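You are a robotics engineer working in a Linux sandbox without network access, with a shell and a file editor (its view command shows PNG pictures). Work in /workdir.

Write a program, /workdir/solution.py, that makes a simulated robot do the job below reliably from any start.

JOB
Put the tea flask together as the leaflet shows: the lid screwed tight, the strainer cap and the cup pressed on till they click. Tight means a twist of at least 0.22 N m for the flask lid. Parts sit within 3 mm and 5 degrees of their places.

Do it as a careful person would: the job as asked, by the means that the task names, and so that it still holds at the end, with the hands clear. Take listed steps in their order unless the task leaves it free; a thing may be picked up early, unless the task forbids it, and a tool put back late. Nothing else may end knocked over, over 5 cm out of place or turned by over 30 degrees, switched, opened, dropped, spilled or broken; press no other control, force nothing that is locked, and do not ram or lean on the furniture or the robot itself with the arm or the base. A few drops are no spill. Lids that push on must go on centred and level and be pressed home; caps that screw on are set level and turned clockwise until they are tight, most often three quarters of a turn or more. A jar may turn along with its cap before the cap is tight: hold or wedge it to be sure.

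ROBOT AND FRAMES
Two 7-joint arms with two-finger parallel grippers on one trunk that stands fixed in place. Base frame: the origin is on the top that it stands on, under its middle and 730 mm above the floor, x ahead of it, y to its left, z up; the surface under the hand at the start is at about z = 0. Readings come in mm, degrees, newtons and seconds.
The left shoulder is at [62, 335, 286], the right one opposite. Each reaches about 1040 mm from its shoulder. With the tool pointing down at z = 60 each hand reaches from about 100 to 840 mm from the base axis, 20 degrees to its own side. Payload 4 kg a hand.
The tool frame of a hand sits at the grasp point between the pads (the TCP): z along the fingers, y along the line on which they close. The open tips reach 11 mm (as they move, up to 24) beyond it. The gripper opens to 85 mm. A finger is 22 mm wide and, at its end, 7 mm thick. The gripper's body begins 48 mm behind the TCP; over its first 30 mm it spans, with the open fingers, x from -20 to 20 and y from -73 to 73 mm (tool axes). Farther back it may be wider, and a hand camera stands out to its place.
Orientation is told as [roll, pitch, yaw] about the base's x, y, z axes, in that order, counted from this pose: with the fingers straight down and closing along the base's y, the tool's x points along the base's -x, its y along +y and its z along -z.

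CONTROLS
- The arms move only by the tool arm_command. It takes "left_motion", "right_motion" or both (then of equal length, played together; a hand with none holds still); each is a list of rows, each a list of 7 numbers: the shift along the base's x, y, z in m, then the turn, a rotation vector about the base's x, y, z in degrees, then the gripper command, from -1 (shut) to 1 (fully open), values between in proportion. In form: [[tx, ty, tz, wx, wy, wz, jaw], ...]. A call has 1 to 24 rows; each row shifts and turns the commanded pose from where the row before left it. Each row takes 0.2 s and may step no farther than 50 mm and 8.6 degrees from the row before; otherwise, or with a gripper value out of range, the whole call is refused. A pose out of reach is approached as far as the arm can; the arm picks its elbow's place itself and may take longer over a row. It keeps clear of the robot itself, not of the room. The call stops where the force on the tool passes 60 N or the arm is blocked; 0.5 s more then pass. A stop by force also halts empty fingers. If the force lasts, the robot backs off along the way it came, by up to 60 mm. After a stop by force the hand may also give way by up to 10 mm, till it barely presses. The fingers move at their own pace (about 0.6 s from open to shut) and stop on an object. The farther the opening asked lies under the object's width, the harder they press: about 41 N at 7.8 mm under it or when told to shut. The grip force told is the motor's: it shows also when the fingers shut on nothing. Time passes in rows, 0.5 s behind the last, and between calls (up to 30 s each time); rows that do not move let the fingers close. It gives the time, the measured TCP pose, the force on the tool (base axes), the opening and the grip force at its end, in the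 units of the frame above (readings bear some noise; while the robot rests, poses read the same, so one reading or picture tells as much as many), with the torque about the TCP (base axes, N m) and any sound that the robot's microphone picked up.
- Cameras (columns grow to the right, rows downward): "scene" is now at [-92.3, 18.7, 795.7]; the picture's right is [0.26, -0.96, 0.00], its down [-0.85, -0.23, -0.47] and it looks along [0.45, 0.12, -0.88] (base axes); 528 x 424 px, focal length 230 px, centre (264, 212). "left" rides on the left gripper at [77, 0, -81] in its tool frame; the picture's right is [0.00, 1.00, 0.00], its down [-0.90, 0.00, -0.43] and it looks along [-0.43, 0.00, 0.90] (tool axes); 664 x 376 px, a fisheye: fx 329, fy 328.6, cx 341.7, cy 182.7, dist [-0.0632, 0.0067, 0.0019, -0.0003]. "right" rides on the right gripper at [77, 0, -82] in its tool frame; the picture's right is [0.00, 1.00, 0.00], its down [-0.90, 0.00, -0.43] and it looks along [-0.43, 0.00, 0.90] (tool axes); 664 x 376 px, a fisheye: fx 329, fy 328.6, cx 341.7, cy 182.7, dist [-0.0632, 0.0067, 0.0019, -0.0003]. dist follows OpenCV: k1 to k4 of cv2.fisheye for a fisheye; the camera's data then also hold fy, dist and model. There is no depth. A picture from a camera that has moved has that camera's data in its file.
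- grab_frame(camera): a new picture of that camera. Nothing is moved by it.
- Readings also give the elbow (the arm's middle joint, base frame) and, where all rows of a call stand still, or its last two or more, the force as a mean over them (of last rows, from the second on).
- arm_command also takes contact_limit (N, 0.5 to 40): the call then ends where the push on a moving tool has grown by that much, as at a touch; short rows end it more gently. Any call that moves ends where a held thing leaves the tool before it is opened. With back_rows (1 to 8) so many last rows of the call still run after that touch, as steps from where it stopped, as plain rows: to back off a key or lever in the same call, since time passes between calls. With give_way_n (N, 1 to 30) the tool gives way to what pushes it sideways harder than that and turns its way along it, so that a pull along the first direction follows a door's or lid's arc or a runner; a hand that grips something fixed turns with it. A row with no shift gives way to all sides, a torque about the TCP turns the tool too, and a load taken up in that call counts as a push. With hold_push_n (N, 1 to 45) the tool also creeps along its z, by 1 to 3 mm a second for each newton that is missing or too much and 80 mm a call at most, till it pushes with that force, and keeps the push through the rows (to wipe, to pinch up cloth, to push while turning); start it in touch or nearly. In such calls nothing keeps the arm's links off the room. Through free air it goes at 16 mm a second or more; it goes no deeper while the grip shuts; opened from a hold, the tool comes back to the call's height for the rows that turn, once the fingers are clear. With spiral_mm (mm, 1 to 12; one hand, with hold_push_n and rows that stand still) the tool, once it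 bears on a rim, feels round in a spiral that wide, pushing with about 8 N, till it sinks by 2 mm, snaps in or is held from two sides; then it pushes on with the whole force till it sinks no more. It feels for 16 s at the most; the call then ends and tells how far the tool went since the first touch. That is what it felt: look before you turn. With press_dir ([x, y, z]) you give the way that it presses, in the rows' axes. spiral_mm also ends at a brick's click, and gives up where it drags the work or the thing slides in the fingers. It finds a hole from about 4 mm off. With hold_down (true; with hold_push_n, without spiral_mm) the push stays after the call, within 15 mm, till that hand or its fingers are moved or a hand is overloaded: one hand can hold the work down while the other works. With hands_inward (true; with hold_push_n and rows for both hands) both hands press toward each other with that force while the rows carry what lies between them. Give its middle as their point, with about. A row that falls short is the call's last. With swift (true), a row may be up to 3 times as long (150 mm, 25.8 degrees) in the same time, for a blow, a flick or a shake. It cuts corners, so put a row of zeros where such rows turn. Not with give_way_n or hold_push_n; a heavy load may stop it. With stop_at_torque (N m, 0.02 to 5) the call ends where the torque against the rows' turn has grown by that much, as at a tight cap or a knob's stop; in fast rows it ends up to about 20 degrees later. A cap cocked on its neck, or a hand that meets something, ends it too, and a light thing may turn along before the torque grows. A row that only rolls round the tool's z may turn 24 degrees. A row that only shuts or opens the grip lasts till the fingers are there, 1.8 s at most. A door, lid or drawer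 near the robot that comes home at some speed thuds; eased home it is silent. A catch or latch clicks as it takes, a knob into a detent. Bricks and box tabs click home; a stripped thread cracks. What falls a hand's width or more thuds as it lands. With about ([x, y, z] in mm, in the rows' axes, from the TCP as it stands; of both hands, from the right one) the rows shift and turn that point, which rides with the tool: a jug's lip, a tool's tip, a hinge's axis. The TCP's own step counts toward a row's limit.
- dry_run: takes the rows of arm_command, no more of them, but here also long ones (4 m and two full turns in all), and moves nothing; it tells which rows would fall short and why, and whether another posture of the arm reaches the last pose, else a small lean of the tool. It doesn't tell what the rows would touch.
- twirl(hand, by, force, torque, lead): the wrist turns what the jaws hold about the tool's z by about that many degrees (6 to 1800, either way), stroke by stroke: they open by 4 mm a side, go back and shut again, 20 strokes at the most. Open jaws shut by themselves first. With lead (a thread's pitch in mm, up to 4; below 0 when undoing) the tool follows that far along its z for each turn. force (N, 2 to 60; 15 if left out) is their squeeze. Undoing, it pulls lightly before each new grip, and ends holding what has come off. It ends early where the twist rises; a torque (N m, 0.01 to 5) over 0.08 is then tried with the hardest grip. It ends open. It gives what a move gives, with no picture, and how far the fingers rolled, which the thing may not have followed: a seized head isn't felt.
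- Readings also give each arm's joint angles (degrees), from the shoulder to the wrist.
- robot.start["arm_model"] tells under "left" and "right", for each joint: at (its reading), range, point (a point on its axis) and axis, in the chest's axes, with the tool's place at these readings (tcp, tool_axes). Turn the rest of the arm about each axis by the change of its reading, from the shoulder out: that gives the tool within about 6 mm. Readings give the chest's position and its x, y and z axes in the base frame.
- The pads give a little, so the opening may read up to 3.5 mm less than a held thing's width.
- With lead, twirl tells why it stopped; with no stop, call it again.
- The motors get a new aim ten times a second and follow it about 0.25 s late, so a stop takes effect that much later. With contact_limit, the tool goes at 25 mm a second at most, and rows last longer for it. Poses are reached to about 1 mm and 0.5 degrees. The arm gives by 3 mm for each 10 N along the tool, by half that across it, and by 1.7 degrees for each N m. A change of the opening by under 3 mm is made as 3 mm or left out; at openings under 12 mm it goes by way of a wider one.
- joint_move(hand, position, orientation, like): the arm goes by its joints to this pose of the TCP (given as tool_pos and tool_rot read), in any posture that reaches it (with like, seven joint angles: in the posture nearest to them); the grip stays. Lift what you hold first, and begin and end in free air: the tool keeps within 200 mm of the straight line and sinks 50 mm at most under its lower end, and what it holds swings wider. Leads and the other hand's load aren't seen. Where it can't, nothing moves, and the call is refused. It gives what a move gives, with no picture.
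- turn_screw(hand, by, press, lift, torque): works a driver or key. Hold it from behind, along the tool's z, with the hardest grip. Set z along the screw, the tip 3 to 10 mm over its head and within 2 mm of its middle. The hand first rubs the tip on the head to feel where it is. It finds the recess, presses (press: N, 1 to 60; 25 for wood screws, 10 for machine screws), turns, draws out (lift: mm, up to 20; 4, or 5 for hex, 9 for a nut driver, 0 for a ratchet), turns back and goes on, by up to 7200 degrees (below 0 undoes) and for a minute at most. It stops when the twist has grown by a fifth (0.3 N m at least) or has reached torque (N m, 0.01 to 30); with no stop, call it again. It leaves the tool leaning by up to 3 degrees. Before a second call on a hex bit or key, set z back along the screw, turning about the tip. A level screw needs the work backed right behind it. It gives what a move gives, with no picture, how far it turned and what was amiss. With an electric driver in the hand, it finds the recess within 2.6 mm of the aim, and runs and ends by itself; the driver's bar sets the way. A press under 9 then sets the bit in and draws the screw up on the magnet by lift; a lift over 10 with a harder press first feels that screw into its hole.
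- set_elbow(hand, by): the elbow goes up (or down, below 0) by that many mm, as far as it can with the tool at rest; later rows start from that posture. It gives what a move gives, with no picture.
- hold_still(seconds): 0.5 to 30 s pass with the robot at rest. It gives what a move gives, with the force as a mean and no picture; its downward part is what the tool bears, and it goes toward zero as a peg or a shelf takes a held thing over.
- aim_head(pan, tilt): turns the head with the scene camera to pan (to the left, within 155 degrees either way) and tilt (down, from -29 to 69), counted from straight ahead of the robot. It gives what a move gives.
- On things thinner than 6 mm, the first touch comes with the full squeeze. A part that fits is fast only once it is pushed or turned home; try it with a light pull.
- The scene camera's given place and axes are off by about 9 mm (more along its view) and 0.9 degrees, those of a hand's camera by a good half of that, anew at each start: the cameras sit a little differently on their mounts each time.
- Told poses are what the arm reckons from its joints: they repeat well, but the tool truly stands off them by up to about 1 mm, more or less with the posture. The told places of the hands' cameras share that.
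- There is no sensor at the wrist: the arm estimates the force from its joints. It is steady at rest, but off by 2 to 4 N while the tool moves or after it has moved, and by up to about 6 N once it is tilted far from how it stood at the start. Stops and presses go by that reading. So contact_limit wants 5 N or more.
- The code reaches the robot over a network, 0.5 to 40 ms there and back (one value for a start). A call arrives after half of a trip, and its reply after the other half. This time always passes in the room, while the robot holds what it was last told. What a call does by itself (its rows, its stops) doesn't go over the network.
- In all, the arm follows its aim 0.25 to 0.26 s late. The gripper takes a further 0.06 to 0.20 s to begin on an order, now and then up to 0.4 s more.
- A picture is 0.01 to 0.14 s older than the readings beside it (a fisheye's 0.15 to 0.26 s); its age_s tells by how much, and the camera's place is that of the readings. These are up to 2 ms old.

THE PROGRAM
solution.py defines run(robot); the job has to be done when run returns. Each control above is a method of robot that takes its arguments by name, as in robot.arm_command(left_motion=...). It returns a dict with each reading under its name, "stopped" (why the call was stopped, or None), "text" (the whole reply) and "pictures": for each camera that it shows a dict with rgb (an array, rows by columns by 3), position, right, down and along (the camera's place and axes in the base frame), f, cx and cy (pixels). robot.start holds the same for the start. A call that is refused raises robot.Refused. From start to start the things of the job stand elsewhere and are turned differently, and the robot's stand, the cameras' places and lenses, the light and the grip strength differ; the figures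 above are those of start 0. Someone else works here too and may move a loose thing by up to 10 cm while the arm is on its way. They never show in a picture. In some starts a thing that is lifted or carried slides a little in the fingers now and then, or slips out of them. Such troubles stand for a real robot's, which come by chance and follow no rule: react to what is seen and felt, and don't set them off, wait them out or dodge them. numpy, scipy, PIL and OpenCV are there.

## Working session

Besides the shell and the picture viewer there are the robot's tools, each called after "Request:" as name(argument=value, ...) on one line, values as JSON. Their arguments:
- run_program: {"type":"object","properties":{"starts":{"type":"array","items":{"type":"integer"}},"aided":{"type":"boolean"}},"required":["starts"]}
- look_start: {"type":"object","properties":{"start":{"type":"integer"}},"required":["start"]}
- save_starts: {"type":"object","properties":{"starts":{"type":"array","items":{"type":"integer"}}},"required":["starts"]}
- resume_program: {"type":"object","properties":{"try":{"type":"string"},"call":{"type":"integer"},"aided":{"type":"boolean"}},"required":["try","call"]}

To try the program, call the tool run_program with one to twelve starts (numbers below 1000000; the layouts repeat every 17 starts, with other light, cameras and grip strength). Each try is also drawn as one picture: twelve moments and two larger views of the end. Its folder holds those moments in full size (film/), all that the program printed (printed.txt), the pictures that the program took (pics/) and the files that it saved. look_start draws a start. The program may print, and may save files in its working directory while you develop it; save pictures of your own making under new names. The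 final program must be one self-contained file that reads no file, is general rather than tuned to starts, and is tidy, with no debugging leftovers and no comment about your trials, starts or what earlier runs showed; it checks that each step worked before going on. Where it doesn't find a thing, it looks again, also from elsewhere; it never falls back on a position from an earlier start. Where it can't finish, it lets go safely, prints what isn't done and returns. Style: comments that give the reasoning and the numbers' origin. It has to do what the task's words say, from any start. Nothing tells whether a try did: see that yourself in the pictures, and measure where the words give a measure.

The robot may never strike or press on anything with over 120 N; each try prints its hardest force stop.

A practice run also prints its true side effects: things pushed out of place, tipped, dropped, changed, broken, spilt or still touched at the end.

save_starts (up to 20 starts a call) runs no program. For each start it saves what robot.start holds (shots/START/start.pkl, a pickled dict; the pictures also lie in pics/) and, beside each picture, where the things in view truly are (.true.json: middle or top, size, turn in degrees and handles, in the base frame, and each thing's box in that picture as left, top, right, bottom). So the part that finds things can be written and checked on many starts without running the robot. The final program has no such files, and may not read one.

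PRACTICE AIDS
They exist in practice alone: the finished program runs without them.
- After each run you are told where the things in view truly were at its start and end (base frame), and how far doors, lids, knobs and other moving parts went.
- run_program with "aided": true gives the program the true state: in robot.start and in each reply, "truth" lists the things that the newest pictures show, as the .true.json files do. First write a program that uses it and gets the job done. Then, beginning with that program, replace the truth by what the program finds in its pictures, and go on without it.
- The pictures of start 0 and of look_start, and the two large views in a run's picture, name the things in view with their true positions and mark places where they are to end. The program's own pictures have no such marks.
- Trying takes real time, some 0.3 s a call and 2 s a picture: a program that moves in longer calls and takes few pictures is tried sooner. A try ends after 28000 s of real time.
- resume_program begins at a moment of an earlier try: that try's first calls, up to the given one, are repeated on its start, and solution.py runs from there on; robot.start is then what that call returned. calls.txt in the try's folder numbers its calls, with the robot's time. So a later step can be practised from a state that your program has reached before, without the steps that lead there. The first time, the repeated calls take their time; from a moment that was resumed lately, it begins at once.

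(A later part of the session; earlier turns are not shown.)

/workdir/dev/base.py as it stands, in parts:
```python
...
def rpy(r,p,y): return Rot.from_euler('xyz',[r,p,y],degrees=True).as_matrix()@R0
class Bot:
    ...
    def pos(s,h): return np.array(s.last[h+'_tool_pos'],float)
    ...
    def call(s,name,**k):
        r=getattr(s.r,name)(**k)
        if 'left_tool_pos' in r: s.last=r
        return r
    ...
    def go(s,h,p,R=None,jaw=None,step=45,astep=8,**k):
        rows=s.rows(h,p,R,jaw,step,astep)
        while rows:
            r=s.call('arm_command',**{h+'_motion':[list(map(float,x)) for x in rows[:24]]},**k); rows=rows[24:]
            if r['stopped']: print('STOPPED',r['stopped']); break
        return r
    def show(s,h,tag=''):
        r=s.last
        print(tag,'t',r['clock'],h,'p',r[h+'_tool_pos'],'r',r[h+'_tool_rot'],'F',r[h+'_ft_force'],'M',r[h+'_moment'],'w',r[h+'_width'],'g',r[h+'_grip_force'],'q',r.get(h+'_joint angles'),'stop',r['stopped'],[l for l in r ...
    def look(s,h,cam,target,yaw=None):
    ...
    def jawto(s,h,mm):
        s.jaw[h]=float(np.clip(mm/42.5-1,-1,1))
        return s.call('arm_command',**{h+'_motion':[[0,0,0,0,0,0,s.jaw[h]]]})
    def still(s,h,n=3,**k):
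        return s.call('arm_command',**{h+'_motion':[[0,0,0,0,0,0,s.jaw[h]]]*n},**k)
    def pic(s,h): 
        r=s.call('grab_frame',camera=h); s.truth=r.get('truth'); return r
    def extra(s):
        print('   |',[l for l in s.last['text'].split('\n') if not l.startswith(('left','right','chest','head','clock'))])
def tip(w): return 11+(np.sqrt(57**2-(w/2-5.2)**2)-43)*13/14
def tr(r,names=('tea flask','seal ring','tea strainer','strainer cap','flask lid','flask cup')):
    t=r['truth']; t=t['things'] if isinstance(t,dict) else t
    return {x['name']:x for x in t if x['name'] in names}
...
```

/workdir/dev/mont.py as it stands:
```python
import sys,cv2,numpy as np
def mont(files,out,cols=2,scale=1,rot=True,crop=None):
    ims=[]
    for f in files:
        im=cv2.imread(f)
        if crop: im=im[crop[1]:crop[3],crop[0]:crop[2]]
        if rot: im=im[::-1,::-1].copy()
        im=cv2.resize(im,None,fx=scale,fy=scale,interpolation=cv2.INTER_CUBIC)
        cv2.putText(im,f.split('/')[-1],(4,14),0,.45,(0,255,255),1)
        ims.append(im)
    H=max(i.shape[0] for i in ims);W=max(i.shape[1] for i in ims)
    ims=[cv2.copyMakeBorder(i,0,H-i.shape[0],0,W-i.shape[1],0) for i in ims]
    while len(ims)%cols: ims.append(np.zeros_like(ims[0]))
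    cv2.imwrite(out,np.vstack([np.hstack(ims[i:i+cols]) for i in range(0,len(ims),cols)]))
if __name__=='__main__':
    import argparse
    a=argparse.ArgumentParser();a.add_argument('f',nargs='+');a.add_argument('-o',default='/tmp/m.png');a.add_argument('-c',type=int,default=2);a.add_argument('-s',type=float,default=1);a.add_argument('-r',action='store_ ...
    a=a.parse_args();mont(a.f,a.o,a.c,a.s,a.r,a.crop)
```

```bash
cd /workdir; cat runs/007_start5/printed.txt | cut -c1-300
```

```text
push [306.5, -58.6, 166.8] [-0.3, 0.2, 0.1] F [-0.6, -2.3, 9.8] M [0.1, -0.2, 0.0] q7 66.5 [('flask', [308.0, -59.0, 74.0], -148.0, 0), ('k lid', [308.0, -59.0, 159.0], -115.0, 0)] []
turn0.0 [306.6, -58.2, 166.4] [-0.1, 0.0, -29.9] F [1.0, 1.3, 10.3] M [0.05, 0.08, -0.12] q7 40.6 [('flask', [308.0, -59.0, 74.0], -148.0, 0), ('k lid', [308.0, -59.0, 158.0], -145.0, 0)] []
turn0.1 [306.8, -57.2, 166.3] [-0.1, 0.1, -59.9] F [0.9, 0.5, 12.0] M [-0.08, 0.0, -0.08] q7 15.6 [('flask', [308.0, -58.0, 74.0], -148.0, 0), ('k lid', [308.0, -58.0, 158.0], -175.0, 0)] []
turn0.2 [307.1, -57.7, 166.0] [0.0, 0.4, -89.8] F [1.1, 0.8, 10.1] M [0.03, 0.0, 0.06] q7 -8.6 [('flask', [308.0, -59.0, 74.0], -148.0, 0), ('k lid', [307.0, -59.0, 158.0], 155.0, 0)] []
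turn0.3 [307.4, -57.8, 165.5] [0.1, 0.4, -119.7] F [1.5, 0.7, 9.8] M [-0.05, -0.14, 0.01] q7 -32.0 [('flask', [308.0, -59.0, 74.0], -149.0, 0), ('k lid', [307.0, -59.0, 157.0], 125.0, 0)] []
turn0.4 [307.7, -58.3, 165.2] [0.1, 0.4, -149.9] F [2.3, -0.3, 10.3] M [0.11, 0.07, 0.01] q7 -55.0 [('flask', [307.0, -59.0, 74.0], -150.0, 0), ('k lid', [307.0, -59.0, 157.0], 95.0, 0)] []
turn0.5 [308.1, -59.0, 164.7] [0.0, 0.3, -179.9] F [1.6, -0.9, 9.9] M [-0.01, -0.3, -0.11] q7 -77.7 [('flask', [307.0, -59.0, 74.0], -150.0, 0), ('k lid', [307.0, -59.0, 157.0], 65.0, 0)] []
open [308.3, -59.1, 164.7] [0.0, 0.3, -179.9] F [-0.4, 0.0, 0.9] M [0.2, -0.31, -0.11] q7 -77.6 [('flask', [308.0, -59.0, 74.0], -150.0, 0), ('k lid', [308.0, -59.0, 157.0], 65.0, 0)] []
regrip [306.5, -59.1, 161.4] [0.2, 0.3, 0.2] F [-0.7, -1.0, 1.7] M [0.16, -0.07, -0.18] q7 65.2 [('flask', [308.0, -59.0, 74.0], -150.0, 0), ('k lid', [308.0, -59.0, 157.0], 65.0, 0)] []
turn1.0 [307.2, -57.6, 161.1] [0.5, 0.0, -30.1] F [2.3, 1.7, 9.1] M [-0.04, -0.24, 0.1] q7 38.6 [('flask', [309.0, -58.0, 74.0], -167.0, 0), ('k lid', [308.0, -58.0, 157.0], 35.0, 0)] []
turn1.1 [306.2, -57.3, 160.9] [0.2, 0.1, -59.7] F [-0.6, -2.2, 11.7] M [0.11, -0.07, 0.17] q7 13.5 [('flask', [307.0, -58.0, 74.0], 164.0, 0), ('k lid', [307.0, -58.0, 156.0], 5.0, 0)] []
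turn1.2 [306.2, -57.3, 160.7] [0.0, 0.2, -89.7] F [-0.3, 0.1, 10.0] M [0.18, -0.1, -0.08] q7 -11.0 [('flask', [306.0, -58.0, 74.0], 135.0, 0), ('k lid', [307.0, -58.0, 157.0], -25.0, 0)] []
turn1.3 [306.7, -57.8, 160.2] [-0.1, 0.2, -119.7] F [-1.4, -1.1, 9.7] M [0.12, -0.01, 0.11] q7 -34.6 [('flask', [306.0, -59.0, 74.0], 105.0, 0), ('k lid', [307.0, -59.0, 156.0], -55.0, 0)] []
turn1.4 [307.1, -57.4, 159.9] [-0.2, 0.2, -149.6] F [-0.1, 1.4, 9.9] M [-0.06, -0.02, -0.03] q7 -57.4 [('flask', [307.0, -58.0, 74.0], 75.0, 0), ('k lid', [307.0, -58.0, 157.0], -84.0, 0)] []
turn1.5 [306.9, -57.9, 159.7] [0.1, 0.2, -179.8] F [0.1, -1.9, 10.3] M [0.25, -0.12, -0.02] q7 -80.6 [('flask', [306.0, -58.0, 74.0], 45.0, 0), ('k lid', [306.0, -58.0, 157.0], -114.0, 0)] []
open [306.8, -58.0, 159.7] [0.1, 0.2, -179.8] F [0.1, -0.5, 0.5] M [0.23, -0.12, -0.09] q7 -80.5 [('flask', [306.0, -58.0, 74.0], 45.0, 0), ('k lid', [306.0, -58.0, 157.0], -114.0, 0)] []
regrip [306.3, -59.3, 155.7] [-0.2, 0.0, 0.2] F [-0.5, 0.2, 0.8] M [-0.06, -0.09, -0.04] q7 65.6 [('flask', [306.0, -59.0, 74.0], 45.0, 0), ('k lid', [306.0, -59.0, 157.0], -114.0, 0)] []
```

```bash
cd /workdir; cat > /tmp/k.py <<'E'
import pickle, numpy as np
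from scipy.spatial.transform import Rotation as Rot
np.set_printoptions(precision=3,suppress=True)
for st in (0,9):
  s=pickle.load(open(f'shots/{st}/start.pkl','rb'))
  for h in ('left','right'):
    m=s['arm_model'][h]
    R=np.eye(3);t=np.zeros(3)
    print(st,h)
    for a,p,ax in zip(m['at'],m['point'],m['axis']):
        p=np.array(p);ax=np.array(ax)
        print('  ',R@p+t,R@ax)
        r=Rot.from_rotvec(-a*ax/np.linalg.norm(ax),degrees=True).as_matrix()
        t=R@(p-r@p)+t;R=R@r
    print('  tcp',R@m['tcp']+t,(R@np.array(m['tool_axes']).T).T.tolist())
E
python3 /tmp/k.py
cat dev/base.py > solution.py; cat >> solution.py <<'E'
def run(robot):
    b=Bot(robot)
    print(robot.dry_run(left_motion=[[-0.2,0.2,-0.3,0,0,0,1]])['text'])
    r=robot.dry_run(left_motion=[[0,0,0,0,0,170,1],[-0.28,-0.08,0,0,0,0,1],[0,0,-0.2,0,0,0,1],[0,0,-0.13,0,0,0,1]]); print(r)
    b.go('right',[450,-330,330]); b.go('left',[400,150,330])
    b.go('left',[400,0,300],rpy(0,0,0))
    r=b.call('joint_move',hand='right',position=[400,-170,400],orientation=[0,-62,90]); print(r['text'])
    b.pic('right'); b.show('left')
    b.jawto('left',53); b.pic('right')
    b.go('left',[400,0,300],rpy(0,0,90)); b.pic('right'); b.show('left')
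    b.jawto('left',85); b.pic('right')
    b.jawto('left',0); b.pic('right')
    b.go('left',[400,0,300],rpy(0,0,170)); b.go('left',[400,0,300],rpy(0,0,-90)); b.pic('right'); b.show('left')
    b.go('left',[400,200,380])
    b.go('right',[400,-250,400],rpy(0,0,90))
    b.go('right',[200,-150,330],rpy(0,0,150))
    b.look('right',[250,-120,260],[0,0,100]); b.look('right',[250,-120,400],[0,0,300]);
    b.go('right',[250,-150,330],rpy(0,0,150)); b.go('right',[120,0,300],rpy(0,0,178)); b.pic('right'); b.show('right')
E
```

```text
0 left
   [  60.   330.  -128.3] [ 0.  0. -1.]
   [ 60.038 335.371   0.   ] [-0.  1.  0.]
   [ 59.959 341.741 210.431] [-0. -0.  1.]
   [ 60.006 335.396 420.753] [-0.  1. -0.]
   [ 59.982 329.055 629.132] [-0.  0.  1.]
   [ 59.955 328.832 735.145] [-0.  1. -0.]
   [ 59.995 328.631 902.645] [-0.  0.  1.]
  tcp [  60.038  328.566 1044.645] [[-1.0000004839436545, -4.585989432028332e-05, -3.0542740757081464e-06], [4.593974024512291e-05, -1.000000422718875, 4.95137655128955e-05], [-3.2365269900936472e-06, 4.915360094064617e-05, 1.0000000987867201]]
0 right
   [  60.  -330.  -128.3] [0. 0. 1.]
   [  59.955 -335.371    0.   ] [-0.  1.  0.]
   [  59.961 -341.806  210.44 ] [-0.  0. -1.]
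   [  60.016 -335.381  420.797] [-0.  1. -0.]
   [  60.005 -329.001  629.236] [-0. -0. -1.]
   [  60.073 -328.862  735.221] [-0.  1. -0.]
   [  60.177 -328.657  902.621] [-0. -0. -1.]
  tcp [  60.23  -328.644 1044.721] [[-1.0000009541948123, -0.0002475004563048651, 0.00017422109202709066], [0.0002476567951117034, -1.000001189966089, 9.344794182774747e-05], [0.00017517775917854603, 9.377123712458481e-05, 1.000000245259824]]
9 left
   [  60.   330.  -128.3] [ 0.  0. -1.]
   [ 60.043 335.393   0.   ] [0. 1. 0.]
   [ 59.936 341.724 210.416] [-0. -0.  1.]
   [ 59.999 335.409 420.741] [ 0.  1. -0.]
   [ 59.98  329.037 629.134] [-0.  0.  1.]
   [ 59.899 328.821 735.103] [ 0.  1. -0.]
   [ 59.878 328.704 902.603] [-0.  0.  1.]
  tcp [  59.866  328.691 1044.603] [[-1.000001515781674, 0.00010529127699152219, -8.572107006070122e-05], [-0.00010522198862843853, -1.000001279426447, 8.590864370124595e-06], [-8.588017342935018e-05, 7.479893398614989e-06, 1.0000002462842932]]
9 right
   [  60.  -330.  -128.3] [0. 0. 1.]
   [  59.979 -335.391    0.   ] [-0.  1.  0.]
   [  59.998 -341.756  210.442] [-0. -0. -1.]
   [  59.997 -335.344  420.762] [ 0.  1. -0.]
   [  59.924 -328.985  629.202] [ 0. -0. -1.]
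   [  59.947 -328.777  735.094] [ 0.  1. -0.]
   [  59.947 -328.604  902.494] [-0.  0. -1.]
  tcp [  60.02  -328.636 1044.594] [[-1.000000422626545, 6.762074015724872e-05, 1.3197246027837676e-05], [-6.752106754885862e-05, -1.0000005274258599, -2.426741339960372e-05], [1.2745589340010022e-05, -2.4448264610056625e-05, 1.0000001446199058]]
```

Request:
run_program(starts=[5], aided=true)

```text
start 5: the program ran to its end; ended at 43 s after 28 calls; force stops 0; side effects: none; picture: runs/008_start5/film.png
truly, at the start (base frame, mm): tea flask middle [306.0, -59.0, 74.0], turned -139.0 degrees; seal ring middle [245.0, -158.0, 5.0], turned -135.0 degrees; tea strainer middle [390.0, 42.0, 33.0], turned -63.0 degrees; strainer cap middle [372.0, -162.0, 11.0], turned -115.0 degrees; flask lid middle [496.0, -46.0, 27.0], turned 65.0 degrees; flask cup middle [567.0, -193.0, 20.0], turned 114.0 degrees; flask leaflet middle [456.0, 218.0, 133.0], turned -2.0 degrees; guest cup middle [733.0, -126.0, 36.0], turned -159.0 degrees
truly, at the end (base frame, mm): tea flask middle [306.0, -59.0, 74.0], turned -139.0 degrees; seal ring middle [245.0, -158.0, 5.0], turned -135.0 degrees; tea strainer middle [390.0, 42.0, 33.0], turned -63.0 degrees; strainer cap middle [372.0, -162.0, 11.0], turned -115.0 degrees; flask lid middle [496.0, -46.0, 27.0], turned 65.0 degrees; flask cup middle [567.0, -193.0, 20.0], turned 114.0 degrees; flask leaflet middle [456.0, 218.0, 133.0], turned -2.0 degrees; cracked propeller middle [-65.0, -170.0, 16.0], turned 20.0 degrees
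, 42.0, 65.0], 'yaw': -63.0, 'tilt': 0, 'foot_top_z': [0.0, 65.0]}, {'name': 'strainer cap', 'centre': [372.0, -162.0, 11.0], 'size': [39.0, 39.0, 21.0], 'yaw': -115.0, 'tilt': 0, 'foot_top_z': [0.0, 21.0]}, {'name': 'flask lid', 'centre': [496.0, -46.0, 27.0], 'size': [51.0, 51.0, 53.0], 'yaw': 65.0, 'tilt': 0, 'foot_top_z': [0.0, 53.0]}, {'name': 'flask cup', 'centre': [567.0, -193.0, 20.0], 'size': [59.0, 59.0, 40.0], 'yaw': 114.0, 'tilt': 0, 'foot_top_z': [0.0, 40.0]}, {'name': 'flask leaflet', 'centre': [456.0, 218.0, 133.0], 'size': [420.0, 193.0, 265.0], 'yaw': -2.0, 'tilt': 0, 'foot_top_z': [0.0, 265.0]}, {'name': 'guest cup', 'centre': [733.0, -126.0, 36.0], 'size': [56.0, 56.0, 72.0], 'yaw': -159.0, 'tilt': 0, 'foot_top_z': [0.0, 72.0]}], 'pictures': {}}
clock: 17.3
left_tool_pos: [400.3, -0.3, 300.2]
left_tool_rot: [0.2, -0.1, -0.1]
left_ft_force: [-0.9, -0.1, 0.2]
left_moment: [0.13, -0.09, 0.01]
left_width: 85.1
left_grip_force: 0.1
left_joint angles: [32.2, 24.7, -18.7, 77.6, 8.0, 79.1, 129.2]
left_elbow: [210.2, 241.9, 669.0]
right_tool_pos: [400.0, -169.6, 400.2]
right_tool_rot: [0.1, -61.9, 90.1]
right_ft_force: [2.3, -1.7, 0.1]
right_moment: [0.26, -0.05, 0.06]
right_width: 85.1
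right_grip_force: 0.0
right_joint angles: [-25.5, 11.9, -8.4, 107.2, -55.8, 89.5, -57.1]
right_elbow: [135.0, -372.1, 697.9]
chest position: [0.0, -0.1, 285.8]
chest axes: [[1.0, 0.0, 0.0], [0.0, 1.0, 0.0], [0.0, 0.0, 1.0]]
head pan, tilt: [-29.4, 65.9]
 t 17.3 left p [400.3, -0.3, 300.2] r [0.2, -0.1, -0.1] F [-0.9, -0.1, 0.2] M [0.13, -0.09, 0.01] w 85.1 g 0.1 q [32.2, 24.7, -18.7, 77.6, 8.0, 79.1, 129.2] stop None []
 t 21.4 left p [400.1, -0.1, 300.1] r [0.0, -0.1, 90.2] F [-0.1, -0.1, -0.8] M [0.1, 0.05, 0.0] w 53.1 g 0.1 q [44.2, 23.3, 0.3, 78.2, -0.1, 78.5, 45.9] stop None []
 t 29.7 left p [399.7, -0.7, 300.5] r [-0.2, 0.4, -89.8] F [-0.5, 1.1, 0.0] M [-0.05, 0.07, 0.01] w 0.0 g 36.9 q [68.7, 26.1, 39.3, 78.8, -16.2, 81.2, -119.9] stop None []
 t 38.0 right p [151.7, -72.8, 237.2] r [0.1, -34.5, 154.3] F [0.0, -1.6, -1.3] M [0.45, -0.17, -0.26] w 85.1 g 0.1 q [12.3, 11.9, -27.3, 120.6, -28.0, 67.0, -50.2] stop None []
 t 39.4 right p [149.5, -71.6, 396.6] r [-0.3, -44.4, 154.4] F [1.5, -1.3, -0.5] M [0.35, 0.04, -0.34] w 85.1 g 0.1 q [6.6, 4.6, -24.9, 102.1, -34.9, 98.9, -55.3] stop None []
 t 42.7 right p [119.3, 0.6, 300.3] r [0.5, 0.5, 178.1] F [0.0, 0.2, 0.3] M [0.1, -0.13, -0.04] w 85.1 g 0.1 q [35.0, 9.9, -52.3, 101.1, 8.7, 73.4, -91.3] stop None []
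```

```bash
cd /workdir; head -c 1800 runs/008_start5/printed.txt; P=runs/008_start5/pics;  python3 dev/mont.py $(ls $P/*right.png | tail -n +2) -r -s 0.8 -c 3  -o /tmp/m2.png
```

```text
left hand would fall short: row 1 (row 1: joint 4 at its end (1 is at the shoulder); short by 85.0 mm and 0.0 degrees; no clear posture reaches the last pose from here; it does with the tool turned by [0.0, 30.0, 0.0] degrees about the base axes)
{'stopped': None, 'text': 'every row is in reach', 'every row is in reach': '', 'truth': [{'name': 'tea flask', 'centre': [306.0, -59.0, 74.0], 'size': [53.0, 53.0, 148.0], 'yaw': -139.0, 'tilt': 0, 'foot_top_z': [0.0, 148.0]}, {'name': 'seal ring', 'centre': [245.0, -158.0, 5.0], 'size': [54.0, 54.0, 10.0], 'yaw': -135.0, 'tilt': 0, 'foot_top_z': [0.0, 10.0]}, {'name': 'tea strainer', 'centre': [390.0, 42.0, 33.0], 'size': [42.0, 42.0, 65.0], 'yaw': -63.0, 'tilt': 0, 'foot_top_z': [0.0, 65.0]}, {'name': 'strainer cap', 'centre': [372.0, -162.0, 11.0], 'size': [39.0, 39.0, 21.0], 'yaw': -115.0, 'tilt': 0, 'foot_top_z': [0.0, 21.0]}, {'name': 'flask lid', 'centre': [496.0, -46.0, 27.0], 'size': [51.0, 51.0, 53.0], 'yaw': 65.0, 'tilt': 0, 'foot_top_z': [0.0, 53.0]}, {'name': 'flask cup', 'centre': [567.0, -193.0, 20.0], 'size': [59.0, 59.0, 40.0], 'yaw': 114.0, 'tilt': 0, 'foot_top_z': [0.0, 40.0]}, {'name': 'flask leaflet', 'centre': [456.0, 218.0, 133.0], 'size': [420.0, 193.0, 265.0], 'yaw': -2.0, 'tilt': 0, 'foot_top_z': [0.0, 265.0]}, {'name': 'guest cup', 'centre': [733.0, -126.0, 36.0], 'size': [56.0, 56.0, 72.0], 'yaw': -159.0, 'tilt': 0, 'foot_top_z': [0.0, 72.0]}], 'pictures': {}}
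clock: 17.3
left_tool_pos: [400.3, -0.3, 300.2]
left_tool_rot: [0.2, -0.1, -0.1]
left_ft_force: [-0.9, -0.1, 0.2]
left_moment: [0.13, -0.09, 0.01]
left_width: 85.1
left_grip_force: 0.1
left_joint angles: [32.2, 24.7, -18.7, 77.6, 8.0, 79.1, 129.2]
left_elbow: [210.2, 241.9, 669.0]
right_tool_pos: [400.0, -169.6, 400.2]
right_tool_rot: [0.1, -6
```

View /tmp/m2.png

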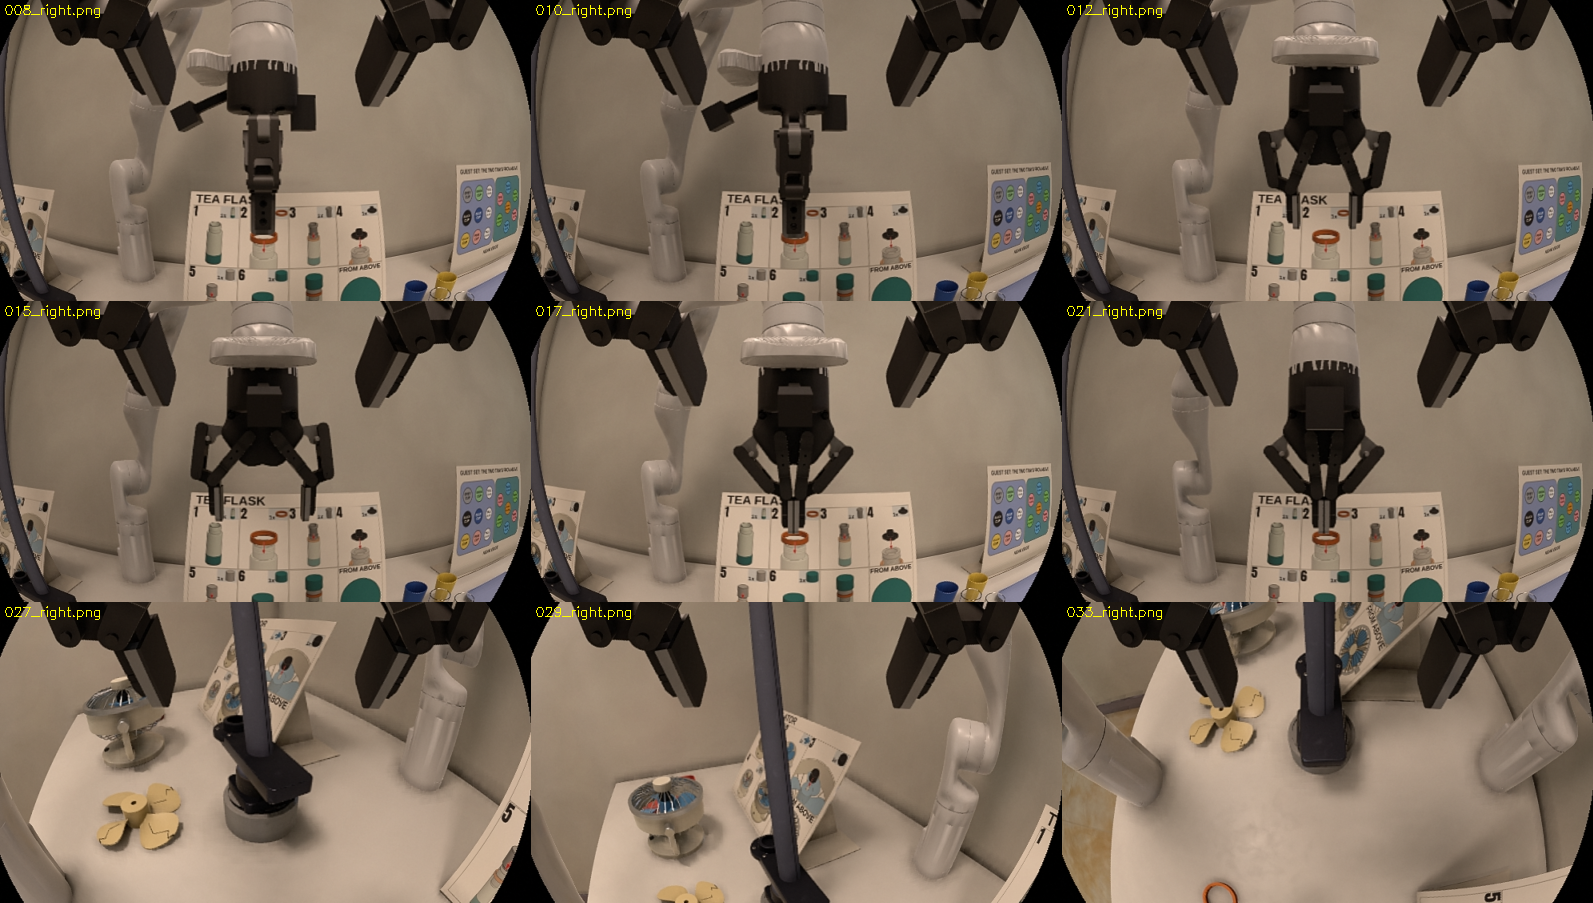

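```bash
cd /workdir; cat > dev/cam.py <<'E'
import json, numpy as np, cv2
def load(path):
    p=json.load(open(path.replace('.png','.json')))
    p={k:(np.array(v) if isinstance(v,list) else v) for k,v in p.items()}
    p['rgb']=cv2.imread(path)[:,:,::-1].copy(); return p
def proj(p,X):
    d=X-p['position']; x,y,z=d@p['right'],d@p['down'],d@p['along']
    if 'dist' not in p: return np.stack([p['f']*x/z+p['cx'],p['f']*y/z+p['cy']],-1)
    r=np.hypot(x,y)+1e-9; t=np.arctan2(r,z); k=p['dist']; t2=t*t
    s=t*(1+t2*(k[0]+t2*(k[1]+t2*(k[2]+t2*k[3]))))/r
    return np.stack([p['f']*x*s+p['cx'],p['fy']*y*s+p['cy']],-1)
def plane(p,o,a,b,ra,rb,s=3,grid=10,gamma=1):
    A,B=np.meshgrid(np.arange(ra[0],ra[1],1/s),np.arange(rb[1],rb[0],-1/s))
    uv=proj(p,np.array(o)+A[...,None]*np.array(a)+B[...,None]*np.array(b)).astype(np.float32)
    im=cv2.remap(p['rgb'][:,:,::-1],uv[...,0],uv[...,1],cv2.INTER_CUBIC)
    im=(255*(im/255.)**gamma).astype(np.uint8)
    ov=im.copy()
    for x in range(ra[0],ra[1],grid): 
        cv2.line(ov,(int((x-ra[0])*s),0),(int((x-ra[0])*s),im.shape[0]),(0,0,255) if x%(5*grid)==0 else (255,255,0),1)
        if x%(5*grid)==0: cv2.putText(im,str(x),(int((x-ra[0])*s),12),0,.45,(0,0,255),1)
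    for y in range(rb[0],rb[1],grid): 
        cv2.line(ov,(0,int((rb[1]-y)*s)),(im.shape[1],int((rb[1]-y)*s)),(0,0,255) if y%(5*grid)==0 else (255,255,0),1)
        if y%(5*grid)==0: cv2.putText(im,str(y),(0,int((rb[1]-y)*s)),0,.45,(0,0,255),1)
    return cv2.addWeighted(im,.75,ov,.25,0)
E
python3 - <<'E'
import sys; sys.path.insert(0,'dev')
from cam import *
P='runs/008_start5/pics/'
a=[plane(load(P+f'{n}_right.png'),[400,0,300],[1,0,0],[0,0,1],(-110,90),(-30,230),s=2,gamma=.6) for n in ('008','015','012','017')]
b=[plane(load(P+'033_right.png'),[0,0,z],[1,0,0],[0,1,0],(-100,100),(-100,100),s=2,gamma=.6) for z in (0,110)]+[plane(load(P+f'{n}_right.png'),[0,0,0],[1,0,0],[0,0,1],(-100,100),(0,200),s=2,gamma=.6) for n in ('027',)]+[plane(load(P+'027_right.png'),[0,0,110],[1,0,0],[0,1,0],(-100,100),(-100,100),s=2,gamma=.6)]
cv2.imwrite('/tmp/m2.png',np.vstack([np.hstack(a),np.hstack(b)]))
E
```

```text
(no output)
```

View /tmp/m2.png

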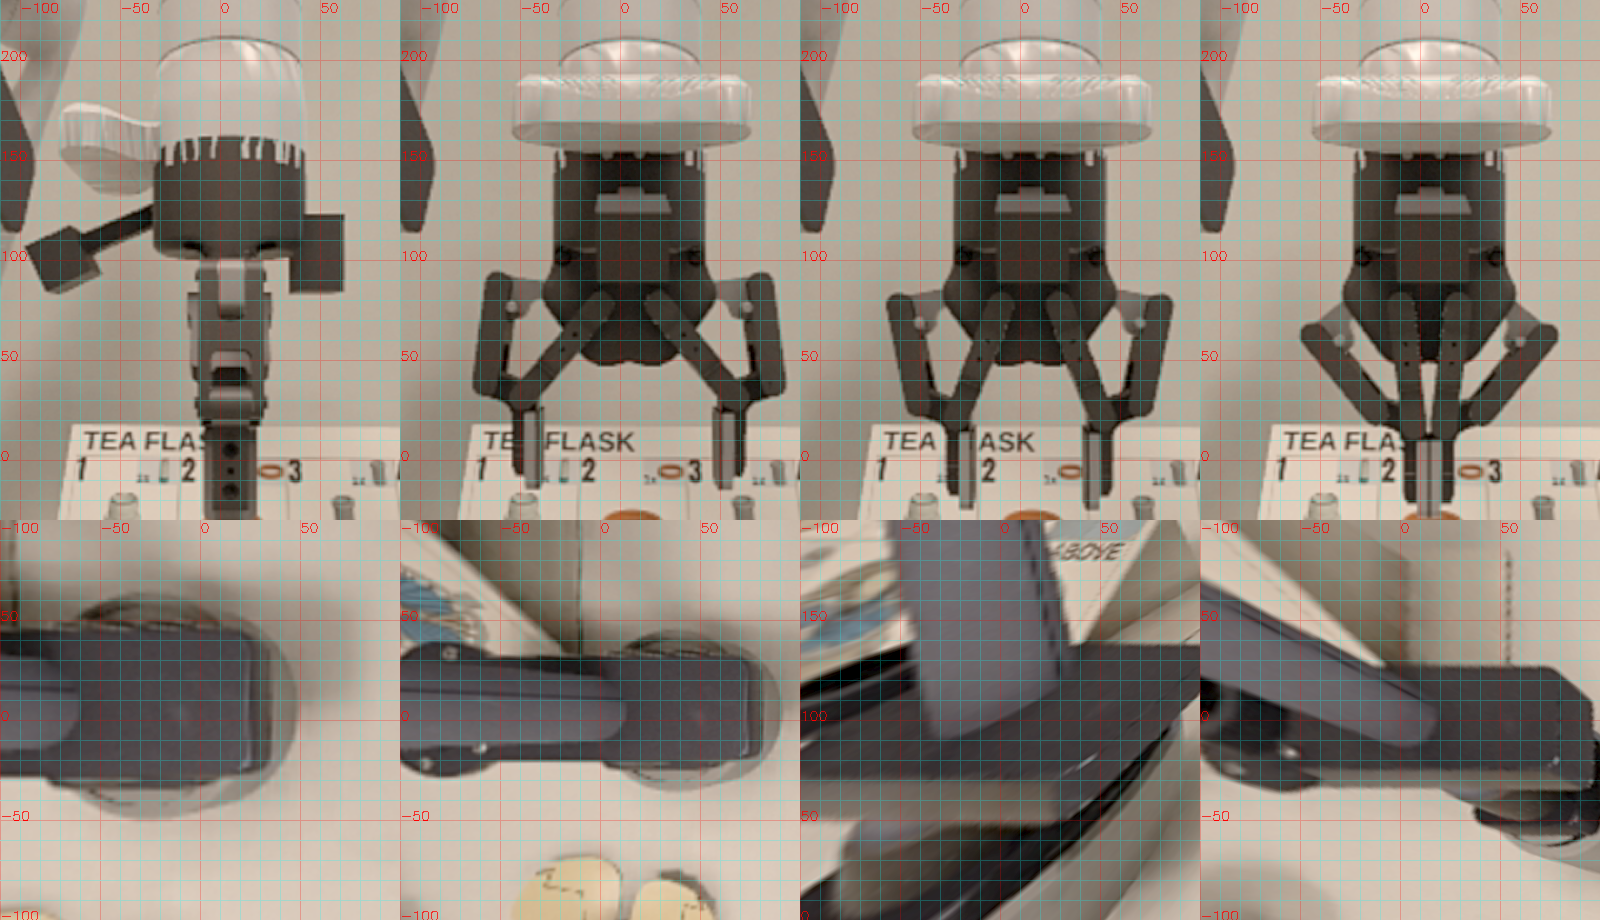

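```bash
cd /workdir; cat >> dev/base.py <<'E'
def ik(side,p,R,sw=0.):
    s=1 if side=='left' else -1
    S=np.array([60,330*s,286.]); W=np.array(p)-309.5*R[:,2]; d=W-S; D=np.linalg.norm(d); u=d/D
    L1,L2=420.8,314.4
    a=(L1**2-L2**2+D*D)/(2*D); hh=np.sqrt(max(L1**2-a*a,0))
    up=np.array([0,0,1.])-u*u[2]; up/=np.linalg.norm(up); sd=np.cross(up,u)
    E=S+a*u+hh*(np.cos(np.radians(sw))*up+np.sin(np.radians(sw))*sd)
    z=(E-S)/L1; f=(W-E)/L2; y=np.cross(z,f); y/=np.linalg.norm(y)
    R3=np.stack([np.cross(y,z),y,z],1); R4=np.stack([np.cross(y,f),y,f],1)
    def zyz(M):
        a,b,c=Rot.from_matrix(M).as_euler('ZYZ',degrees=True); return [(a,b,c),((a+360)%360-180,-b,(c+360)%360-180)]
    A=min(zyz(R3),key=lambda e:abs(e[2])); 
    out=[]
    for B in zyz(R4.T@R@np.diag([-1,-1,1.])):
        out.append([-s*A[0],A[1],s*A[2],np.degrees(np.arccos(z@f)),s*B[0],B[1],s*B[2]])
    return np.round(out,1),E
E
python3 - <<'E'
exec(open('/workdir/dev/base.py').read())
print(ik('right',[400,-170,400],rpy(0,-62,90)))
print(ik('left',[400,0,300],rpy(0,0,90)))
for y in (60,90,105,120,150): print(y,ik('right',[306,-59,100],rpy(0,-62,y))[0].tolist())
E
cat dev/base.py > solution.py; cat >> solution.py <<'E'
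def run(robot):
    b=Bot(robot); h='right'
    T={n:np.array(x['centre']) for n,x in tr(robot.start).items()}
    b.go('left',[300,300,400])
    F=T['tea flask'].astype(float); R=rpy(0,0,90)
    def at(p,z,**k): b.go(h,[p[0],p[1],z],R,**k)
    def trial(name,z0,z1):
        for d in (1,2,3,4.5,0):
          for u in ([1,0,0],[0,1,0]):
            t=tr(b.pic(h)); F[:]=t['tea flask']['centre']
            at(F+d*np.array(u),z0); at(F+d*np.array(u),z0); p0=b.pos(h)
            b.call('arm_command',right_motion=[[0,0,(z1-z0)/15000,0,0,0,b.jaw[h]]]*15,contact_limit=6)
            t=tr(b.pic(h))
            print(name,d,u,'start',p0,'end',b.pos(h),b.last[h+'_ft_force'],'F0',F[:2],[(t[n]['centre'],t[n]['tilt']) for n in ('tea flask',name) if n in t])
            if d==0: return
            b.call('arm_command',right_motion=[[0,0,(z0-b.pos(h)[2])/4000,0,0,0,b.jaw[h]]]*4)
    p=T['seal ring']
    at(p,240); b.jawto(h,70); at(p,50); at(p,22,step=10); b.jawto(h,45)
    at(p,200); at(F,200); trial('seal ring',175,136)
    b.jawto(h,70); at(F,260)
    p=T['tea strainer']
    at(p,260); at(p,100); at(p,57+tip(42),step=10); b.jawto(h,30)
    at(p,260); at(F,260); trial('tea strainer',233,165)
    b.jawto(h,60); 
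    p=T['strainer cap']
    at(F,260); at(p,260); b.jawto(h,35); at(p,60); at(p,11+tip(15),step=10); b.jawto(h,0)
    at(p,220); at(F,220); trial('strainer cap',200,184)
    b.still(h,8,hold_push_n=35); b.extra()
    b.jawto(h,40); at(F,240)
    p=T['flask lid']
    at(F,260); at(p,260); b.jawto(h,75); at(p,90); at(p,33+tip(51),step=10); b.jawto(h,0)
    at(p,260); at(F,260); trial('flask lid',235,184)
    b.jawto(h,75); at(F,300)
E
```

```text
(array([[-18.4,  11.5,   0. , 107.7, -56.9,  90.9, -56. ],
       [-18.4,  11.5,   0. , 107.7, 123.1, -90.9, 124. ]]), array([ 139.46194331, -356.47304556,  698.38042803]))
(array([[  44.1,   23.2,    0. ,   78.4,    0. ,   78.4,   45.9],
       [  44.1,   23.2,    0. ,   78.4, -180. ,  -78.4, -134.1]]), array([179.00403673, 214.496082  , 672.74219341]))
60 [[17.4, 84.9, 0.0, 170.7, -135.9, 120.9, 49.7], [17.4, 84.9, 0.0, 170.7, 44.1, -120.9, -130.3]]
90 [[-0.5, 51.4, 0.0, 143.9, -97.5, 62.9, 17.2], [-0.5, 51.4, 0.0, 143.9, 82.5, -62.9, -162.8]]
105 [[1.3, 49.4, -0.0, 131.1, -76.5, 61.9, 0.6], [1.3, 49.4, -0.0, 131.1, 103.5, -61.9, -179.4]]
120 [[5.1, 50.4, 0.0, 118.6, -60.5, 67.0, -10.8], [5.1, 50.4, 0.0, 118.6, 119.5, -67.0, 169.2]]
150 [[15.6, 56.1, -0.0, 95.0, -39.4, 83.5, -20.3], [15.6, 56.1, -0.0, 95.0, 140.6, -83.5, 159.7]]
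```

Request:
run_program(starts=[5], aided=true)

```text
start 5: the program ran to its end; ended at 264 s after 250 calls; force stops 0; side effects: none; picture: runs/009_start5/film.png
truly, at the start (base frame, mm): tea flask middle [306.0, -59.0, 74.0], turned -139.0 degrees; seal ring middle [245.0, -158.0, 5.0], turned -135.0 degrees; tea strainer middle [390.0, 42.0, 33.0], turned -63.0 degrees; strainer cap middle [372.0, -162.0, 11.0], turned -115.0 degrees; flask lid middle [496.0, -46.0, 27.0], turned 65.0 degrees; flask cup middle [567.0, -193.0, 20.0], turned 114.0 degrees; flask leaflet middle [456.0, 218.0, 133.0], turned -2.0 degrees; guest cup middle [733.0, -126.0, 36.0], turned -159.0 degrees
truly, at the end (base frame, mm): tea flask middle [305.0, -57.0, 74.0], turned -134.0 degrees; seal ring middle [305.0, -57.0, 125.0], turned -138.0 degrees; tea strainer middle [306.0, -57.0, 126.0], turned -75.0 degrees; strainer cap middle [306.0, -57.0, 164.0], turned -113.0 degrees; flask lid middle [496.0, -46.0, 27.0], turned 65.0 degrees; flask cup middle [567.0, -193.0, 20.0], turned 114.0 degrees; flask leaflet middle [456.0, 218.0, 133.0], turned -2.0 degrees
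[([305.0, -57.0, 74.0], 0), ([307.0, -57.0, 165.0], 0)]
strainer cap 2 [0, 1, 0] start [305.7 -55.2 200. ] end [305.9 -55.  189.1] [-0.2, -1.0, 1.5] F0 [305. -57.] [([305.0, -57.0, 74.0], 0), ([306.0, -55.0, 165.0], 0)]
strainer cap 3 [1, 0, 0] start [307.8 -57.4 199.7] end [307.3 -56.9 189.1] [-0.8, -0.9, 1.3] F0 [305. -57.] [([306.0, -57.0, 74.0], 0), ([308.0, -57.0, 165.0], 0)]
strainer cap 3 [0, 1, 0] start [305.2 -54.5 200.4] end [305.2 -54.5 189. ] [0.4, -1.4, 1.4] F0 [305. -57.] [([305.0, -57.0, 74.0], 0), ([305.0, -55.0, 165.0], 1)]
strainer cap 4.5 [1, 0, 0] start [309.9 -56.8 200.4] end [309.6 -56.6 192.6] [0.2, -0.3, 1.1] F0 [305. -57.] [([305.0, -57.0, 74.0], 0), ([310.0, -57.0, 169.0], 0)]
strainer cap 4.5 [0, 1, 0] start [304.6 -52.7 200. ] end [304.9 -52.1 192.5] [0.3, 0.5, 1.0] F0 [305. -57.] [([305.0, -57.0, 74.0], 0), ([305.0, -52.0, 169.0], 1)]
strainer cap 0 [1, 0, 0] start [305.  -56.4 200.1] end [305.2 -56.6 189.1] [0.3, -0.1, 1.0] F0 [305. -57.] [([305.0, -57.0, 74.0], 0), ([305.0, -57.0, 165.0], 0)]
   | ['heard: snap']
flask lid 1 [1, 0, 0] start [306.5 -56.5 234.6] end [305.9 -57.1 198.1] [0.9, -1.8, 1.4] F0 [305. -57.] [([305.0, -57.0, 74.0], 0), ([496.0, -46.0, 27.0], 0)]
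flask lid 1 [0, 1, 0] start [304.8 -56.3 234.9] end [304.8 -55.7 197.9] [-0.5, 0.3, 1.1] F0 [305. -57.] [([305.0, -57.0, 74.0], 0), ([496.0, -46.0, 27.0], 0)]
flask lid 2 [1, 0, 0] start [307.1 -57.3 235. ] end [307.3 -57.  197.9] [-0.8, -0.3, 0.8] F0 [305. -57.] [([305.0, -57.0, 74.0], 0), ([496.0, -46.0, 27.0], 0)]
flask lid 2 [0, 1, 0] start [304.4 -54.8 234.6] end [304.4 -54.  198. ] [-0.3, -1.5, 1.5] F0 [305. -57.] [([305.0, -57.0, 74.0], 0), ([496.0, -46.0, 27.0], 0)]
flask lid 3 [1, 0, 0] start [307.7 -56.7 234.7] end [307.8 -56.3 198. ] [-0.4, -0.4, 0.9] F0 [305. -57.] [([305.0, -57.0, 74.0], 0), ([496.0, -46.0, 27.0], 0)]
flask lid 3 [0, 1, 0] start [305.3 -54.1 234.9] end [304.8 -53.7 198.1] [-0.6, -0.7, 2.1] F0 [305. -57.] [([305.0, -57.0, 74.0], 0), ([496.0, -46.0, 27.0], 0)]
flask lid 4.5 [1, 0, 0] start [309.6 -56.9 234.4] end [309.6 -56.3 198.1] [0.6, -0.2, 1.8] F0 [305. -57.] [([305.0, -57.0, 74.0], 0), ([496.0, -46.0, 27.0], 0)]
flask lid 4.5 [0, 1, 0] start [304.6 -52.9 235.6] end [305.  -52.6 198. ] [0.0, -0.7, 2.0] F0 [305. -57.] [([305.0, -57.0, 74.0], 0), ([496.0, -46.0, 27.0], 0)]
flask lid 0 [1, 0, 0] start [304.8 -56.9 234.6] end [304.7 -56.5 198. ] [-0.3, -0.9, 1.5] F0 [305. -57.] [([305.0, -57.0, 74.0], 0), ([496.0, -46.0, 27.0], 0)]
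```

```bash
cd /workdir; grep -v STOPPED runs/009_start5/printed.txt | cut -c1-250
```

```text
seal ring 1 [1, 0, 0] start [307.  -59.3 175.6] end [306.5 -58.3 142.8] [-0.3, 0.2, 0.6] F0 [306. -59.] [([306.0, -59.0, 74.0], 0), ([307.0, -59.0, 125.0], 0)]
seal ring 1 [0, 1, 0] start [305.3 -58.1 175.4] end [305.  -58.7 142.5] [1.2, -0.9, 0.6] F0 [306. -59.] [([305.0, -58.0, 74.0], 0), ([305.0, -59.0, 125.0], 0)]
seal ring 2 [1, 0, 0] start [307.2 -57.9 175.2] end [306.6 -58.5 142.5] [-0.2, 0.9, 1.8] F0 [305. -58.] [([305.0, -59.0, 74.0], 0), ([307.0, -59.0, 125.0], 0)]
seal ring 2 [0, 1, 0] start [305.1 -56.2 175.2] end [305.1 -56.2 142.3] [0.2, 0.4, 1.0] F0 [305. -58.] [([305.0, -58.0, 74.0], 0), ([305.0, -57.0, 125.0], 0)]
seal ring 3 [1, 0, 0] start [308.4 -57.8 175.3] end [308.  -57.7 170.1] [0.0, 0.4, 0.7] F0 [305. -58.] [([305.0, -58.0, 74.0], 0), ([308.0, -58.0, 153.0], 0)]
seal ring 3 [0, 1, 0] start [305.3 -54.8 174.2] end [305.3 -55.  142.4] [-0.3, -1.1, 0.3] F0 [305. -58.] [([305.0, -57.0, 74.0], 1), ([306.0, -56.0, 126.0], 1)]
seal ring 4.5 [1, 0, 0] start [309.6 -58.5 175.3] end [309.  -57.3 170.2] [-0.1, -0.1, 0.9] F0 [305. -58.] [([305.0, -58.0, 74.0], 0), ([309.0, -58.0, 153.0], 0)]
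seal ring 4.5 [0, 1, 0] start [305.4 -53.3 174.3] end [305.8 -53.5 169.9] [-0.1, 0.3, 1.7] F0 [305. -58.] [([305.0, -58.0, 74.0], 0), ([306.0, -54.0, 153.0], 1)]
seal ring 0 [1, 0, 0] start [305.4 -58.3 174.9] end [304.8 -58.  142.1] [-0.2, -0.6, 0.8] F0 [305. -58.] [([305.0, -58.0, 74.0], 0), ([305.0, -59.0, 125.0], 0)]
tea strainer 1 [1, 0, 0] start [305.9 -58.2 233.4] end [305.3 -57.8 172.1] [-0.6, -0.6, 1.8] F0 [305. -58.] [([305.0, -58.0, 74.0], 0), ([305.0, -59.0, 126.0], 0)]
tea strainer 1 [0, 1, 0] start [305.2 -57.5 232.4] end [305.1 -57.1 171.9] [-0.2, -1.4, 0.3] F0 [305. -58.] [([305.0, -58.0, 74.0], 0), ([306.0, -58.0, 126.0], 1)]
tea strainer 2 [1, 0, 0] start [307.4 -57.4 233.6] end [306.3 -57.4 172. ] [-1.2, 0.2, 2.2] F0 [305. -58.] [([306.0, -58.0, 74.0], 0), ([307.0, -58.0, 126.0], 0)]
tea strainer 2 [0, 1, 0] start [304.8 -56.7 232.5] end [304.1 -56.4 171.5] [0.0, -0.4, 0.8] F0 [305. -58.] [([305.0, -58.0, 74.0], 0), ([305.0, -57.0, 126.0], 0)]
tea strainer 3 [1, 0, 0] start [307.7 -58.6 233.2] end [307. -58. 172.] [-1.5, 0.2, 1.3] F0 [305. -58.] [([306.0, -58.0, 74.0], 1), ([307.0, -59.0, 126.0], 0)]
tea strainer 3 [0, 1, 0] start [305.3 -55.3 233.4] end [305.3 -55.6 171.5] [-0.2, 0.0, 0.6] F0 [305. -58.] [([305.0, -57.0, 74.0], 0), ([306.0, -57.0, 126.0], 0)]
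tea strainer 4.5 [1, 0, 0] start [308.9 -57.  232.7] end [309.4 -55.6 226.2] [-0.1, 0.1, 0.7] F0 [305. -57.] [([305.0, -57.0, 74.0], 0), ([310.0, -57.0, 181.0], 0)]
tea strainer 4.5 [0, 1, 0] start [304.7 -52.3 233.2] end [304.7 -52.4 226.2] [-0.8, -1.9, 0.6] F0 [305. -57.] [([305.0, -57.0, 74.0], 0), ([305.0, -53.0, 180.0], 1)]
tea strainer 0 [1, 0, 0] start [304.9 -57.7 232.4] end [305.1 -57.3 171.4] [0.7, 0.1, 1.5] F0 [305. -57.] [([305.0, -57.0, 74.0], 0), ([305.0, -58.0, 126.0], 0)]
strainer cap 1 [1, 0, 0] start [305.7 -56.4 200. ] end [305.9 -56.5 189.1] [-1.0, -1.9, 1.3] F0 [305. -57.] [([305.0, -57.0, 74.0], 0), ([306.0, -57.0, 165.0], 0)]
strainer cap 1 [0, 1, 0] start [304.7 -56.  199.7] end [304.8 -55.8 189.1] [-0.9, -0.8, 1.7] F0 [305. -57.] [([305.0, -57.0, 74.0], 0), ([305.0, -56.0, 165.0], 0)]
strainer cap 2 [1, 0, 0] start [306.6 -56.7 200. ] end [306.3 -56.8 188.9] [-0.2, -0.9, 2.6] F0 [305. -57.] [([305.0, -57.0, 74.0], 0), ([307.0, -57.0, 165.0], 0)]
strainer cap 2 [0, 1, 0] start [305.7 -55.2 200. ] end [305.9 -55.  189.1] [-0.2, -1.0, 1.5] F0 [305. -57.] [([305.0, -57.0, 74.0], 0), ([306.0, -55.0, 165.0], 0)]
strainer cap 3 [1, 0, 0] start [307.8 -57.4 199.7] end [307.3 -56.9 189.1] [-0.8, -0.9, 1.3] F0 [305. -57.] [([306.0, -57.0, 74.0], 0), ([308.0, -57.0, 165.0], 0)]
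strainer cap 3 [0, 1, 0] start [305.2 -54.5 200.4] end [305.2 -54.5 189. ] [0.4, -1.4, 1.4] F0 [305. -57.] [([305.0, -57.0, 74.0], 0), ([305.0, -55.0, 165.0], 1)]
strainer cap 4.5 [1, 0, 0] start [309.9 -56.8 200.4] end [309.6 -56.6 192.6] [0.2, -0.3, 1.1] F0 [305. -57.] [([305.0, -57.0, 74.0], 0), ([310.0, -57.0, 169.0], 0)]
strainer cap 4.5 [0, 1, 0] start [304.6 -52.7 200. ] end [304.9 -52.1 192.5] [0.3, 0.5, 1.0] F0 [305. -57.] [([305.0, -57.0, 74.0], 0), ([305.0, -52.0, 169.0], 1)]
strainer cap 0 [1, 0, 0] start [305.  -56.4 200.1] end [305.2 -56.6 189.1] [0.3, -0.1, 1.0] F0 [305. -57.] [([305.0, -57.0, 74.0], 0), ([305.0, -57.0, 165.0], 0)]
   | ['heard: snap']
flask lid 1 [1, 0, 0] start [306.5 -56.5 234.6] end [305.9 -57.1 198.1] [0.9, -1.8, 1.4] F0 [305. -57.] [([305.0, -57.0, 74.0], 0), ([496.0, -46.0, 27.0], 0)]
flask lid 1 [0, 1, 0] start [304.8 -56.3 234.9] end [304.8 -55.7 197.9] [-0.5, 0.3, 1.1] F0 [305. -57.] [([305.0, -57.0, 74.0], 0), ([496.0, -46.0, 27.0], 0)]
flask lid 2 [1, 0, 0] start [307.1 -57.3 235. ] end [307.3 -57.  197.9] [-0.8, -0.3, 0.8] F0 [305. -57.] [([305.0, -57.0, 74.0], 0), ([496.0, -46.0, 27.0], 0)]
flask lid 2 [0, 1, 0] start [304.4 -54.8 234.6] end [304.4 -54.  198. ] [-0.3, -1.5, 1.5] F0 [305. -57.] [([305.0, -57.0, 74.0], 0), ([496.0, -46.0, 27.0], 0)]
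flask lid 3 [1, 0, 0] start [307.7 -56.7 234.7] end [307.8 -56.3 198. ] [-0.4, -0.4, 0.9] F0 [305. -57.] [([305.0, -57.0, 74.0], 0), ([496.0, -46.0, 27.0], 0)]
flask lid 3 [0, 1, 0] start [305.3 -54.1 234.9] end [304.8 -53.7 198.1] [-0.6, -0.7, 2.1] F0 [305. -57.] [([305.0, -57.0, 74.0], 0), ([496.0, -46.0, 27.0], 0)]
flask lid 4.5 [1, 0, 0] start [309.6 -56.9 234.4] end [309.6 -56.3 198.1] [0.6, -0.2, 1.8] F0 [305. -57.] [([305.0, -57.0, 74.0], 0), ([496.0, -46.0, 27.0], 0)]
flask lid 4.5 [0, 1, 0] start [304.6 -52.9 235.6] end [305.  -52.6 198. ] [0.0, -0.7, 2.0] F0 [305. -57.] [([305.0, -57.0, 74.0], 0), ([496.0, -46.0, 27.0], 0)]
flask lid 0 [1, 0, 0] start [304.8 -56.9 234.6] end [304.7 -56.5 198. ] [-0.3, -0.9, 1.5] F0 [305. -57.] [([305.0, -57.0, 74.0], 0), ([496.0, -46.0, 27.0], 0)]
```

```bash
cd /workdir; sed -n '178,200p' runs/009_start5/calls.txt
```

```text
178 187.8 s grab_frame
179 189.1 s arm_command
180 189.2 s grab_frame
181 189.9 s arm_command
182 190.6 s arm_command
183 194.1 s arm_command
184 194.1 s grab_frame
185 196.2 s arm_command
186 197.8 s arm_command
187 199.5 s arm_command
188 200.3 s arm_command
189 201.9 s arm_command
190 203.0 s arm_command
191 204.0 s arm_command
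192 205.3 s arm_command
193 206.8 s arm_command
194 207.6 s arm_command
195 208.9 s arm_command
196 208.9 s grab_frame
197 209.7 s arm_command
198 210.4 s arm_command
199 213.5 s arm_command
200 213.5 s grab_frame
```

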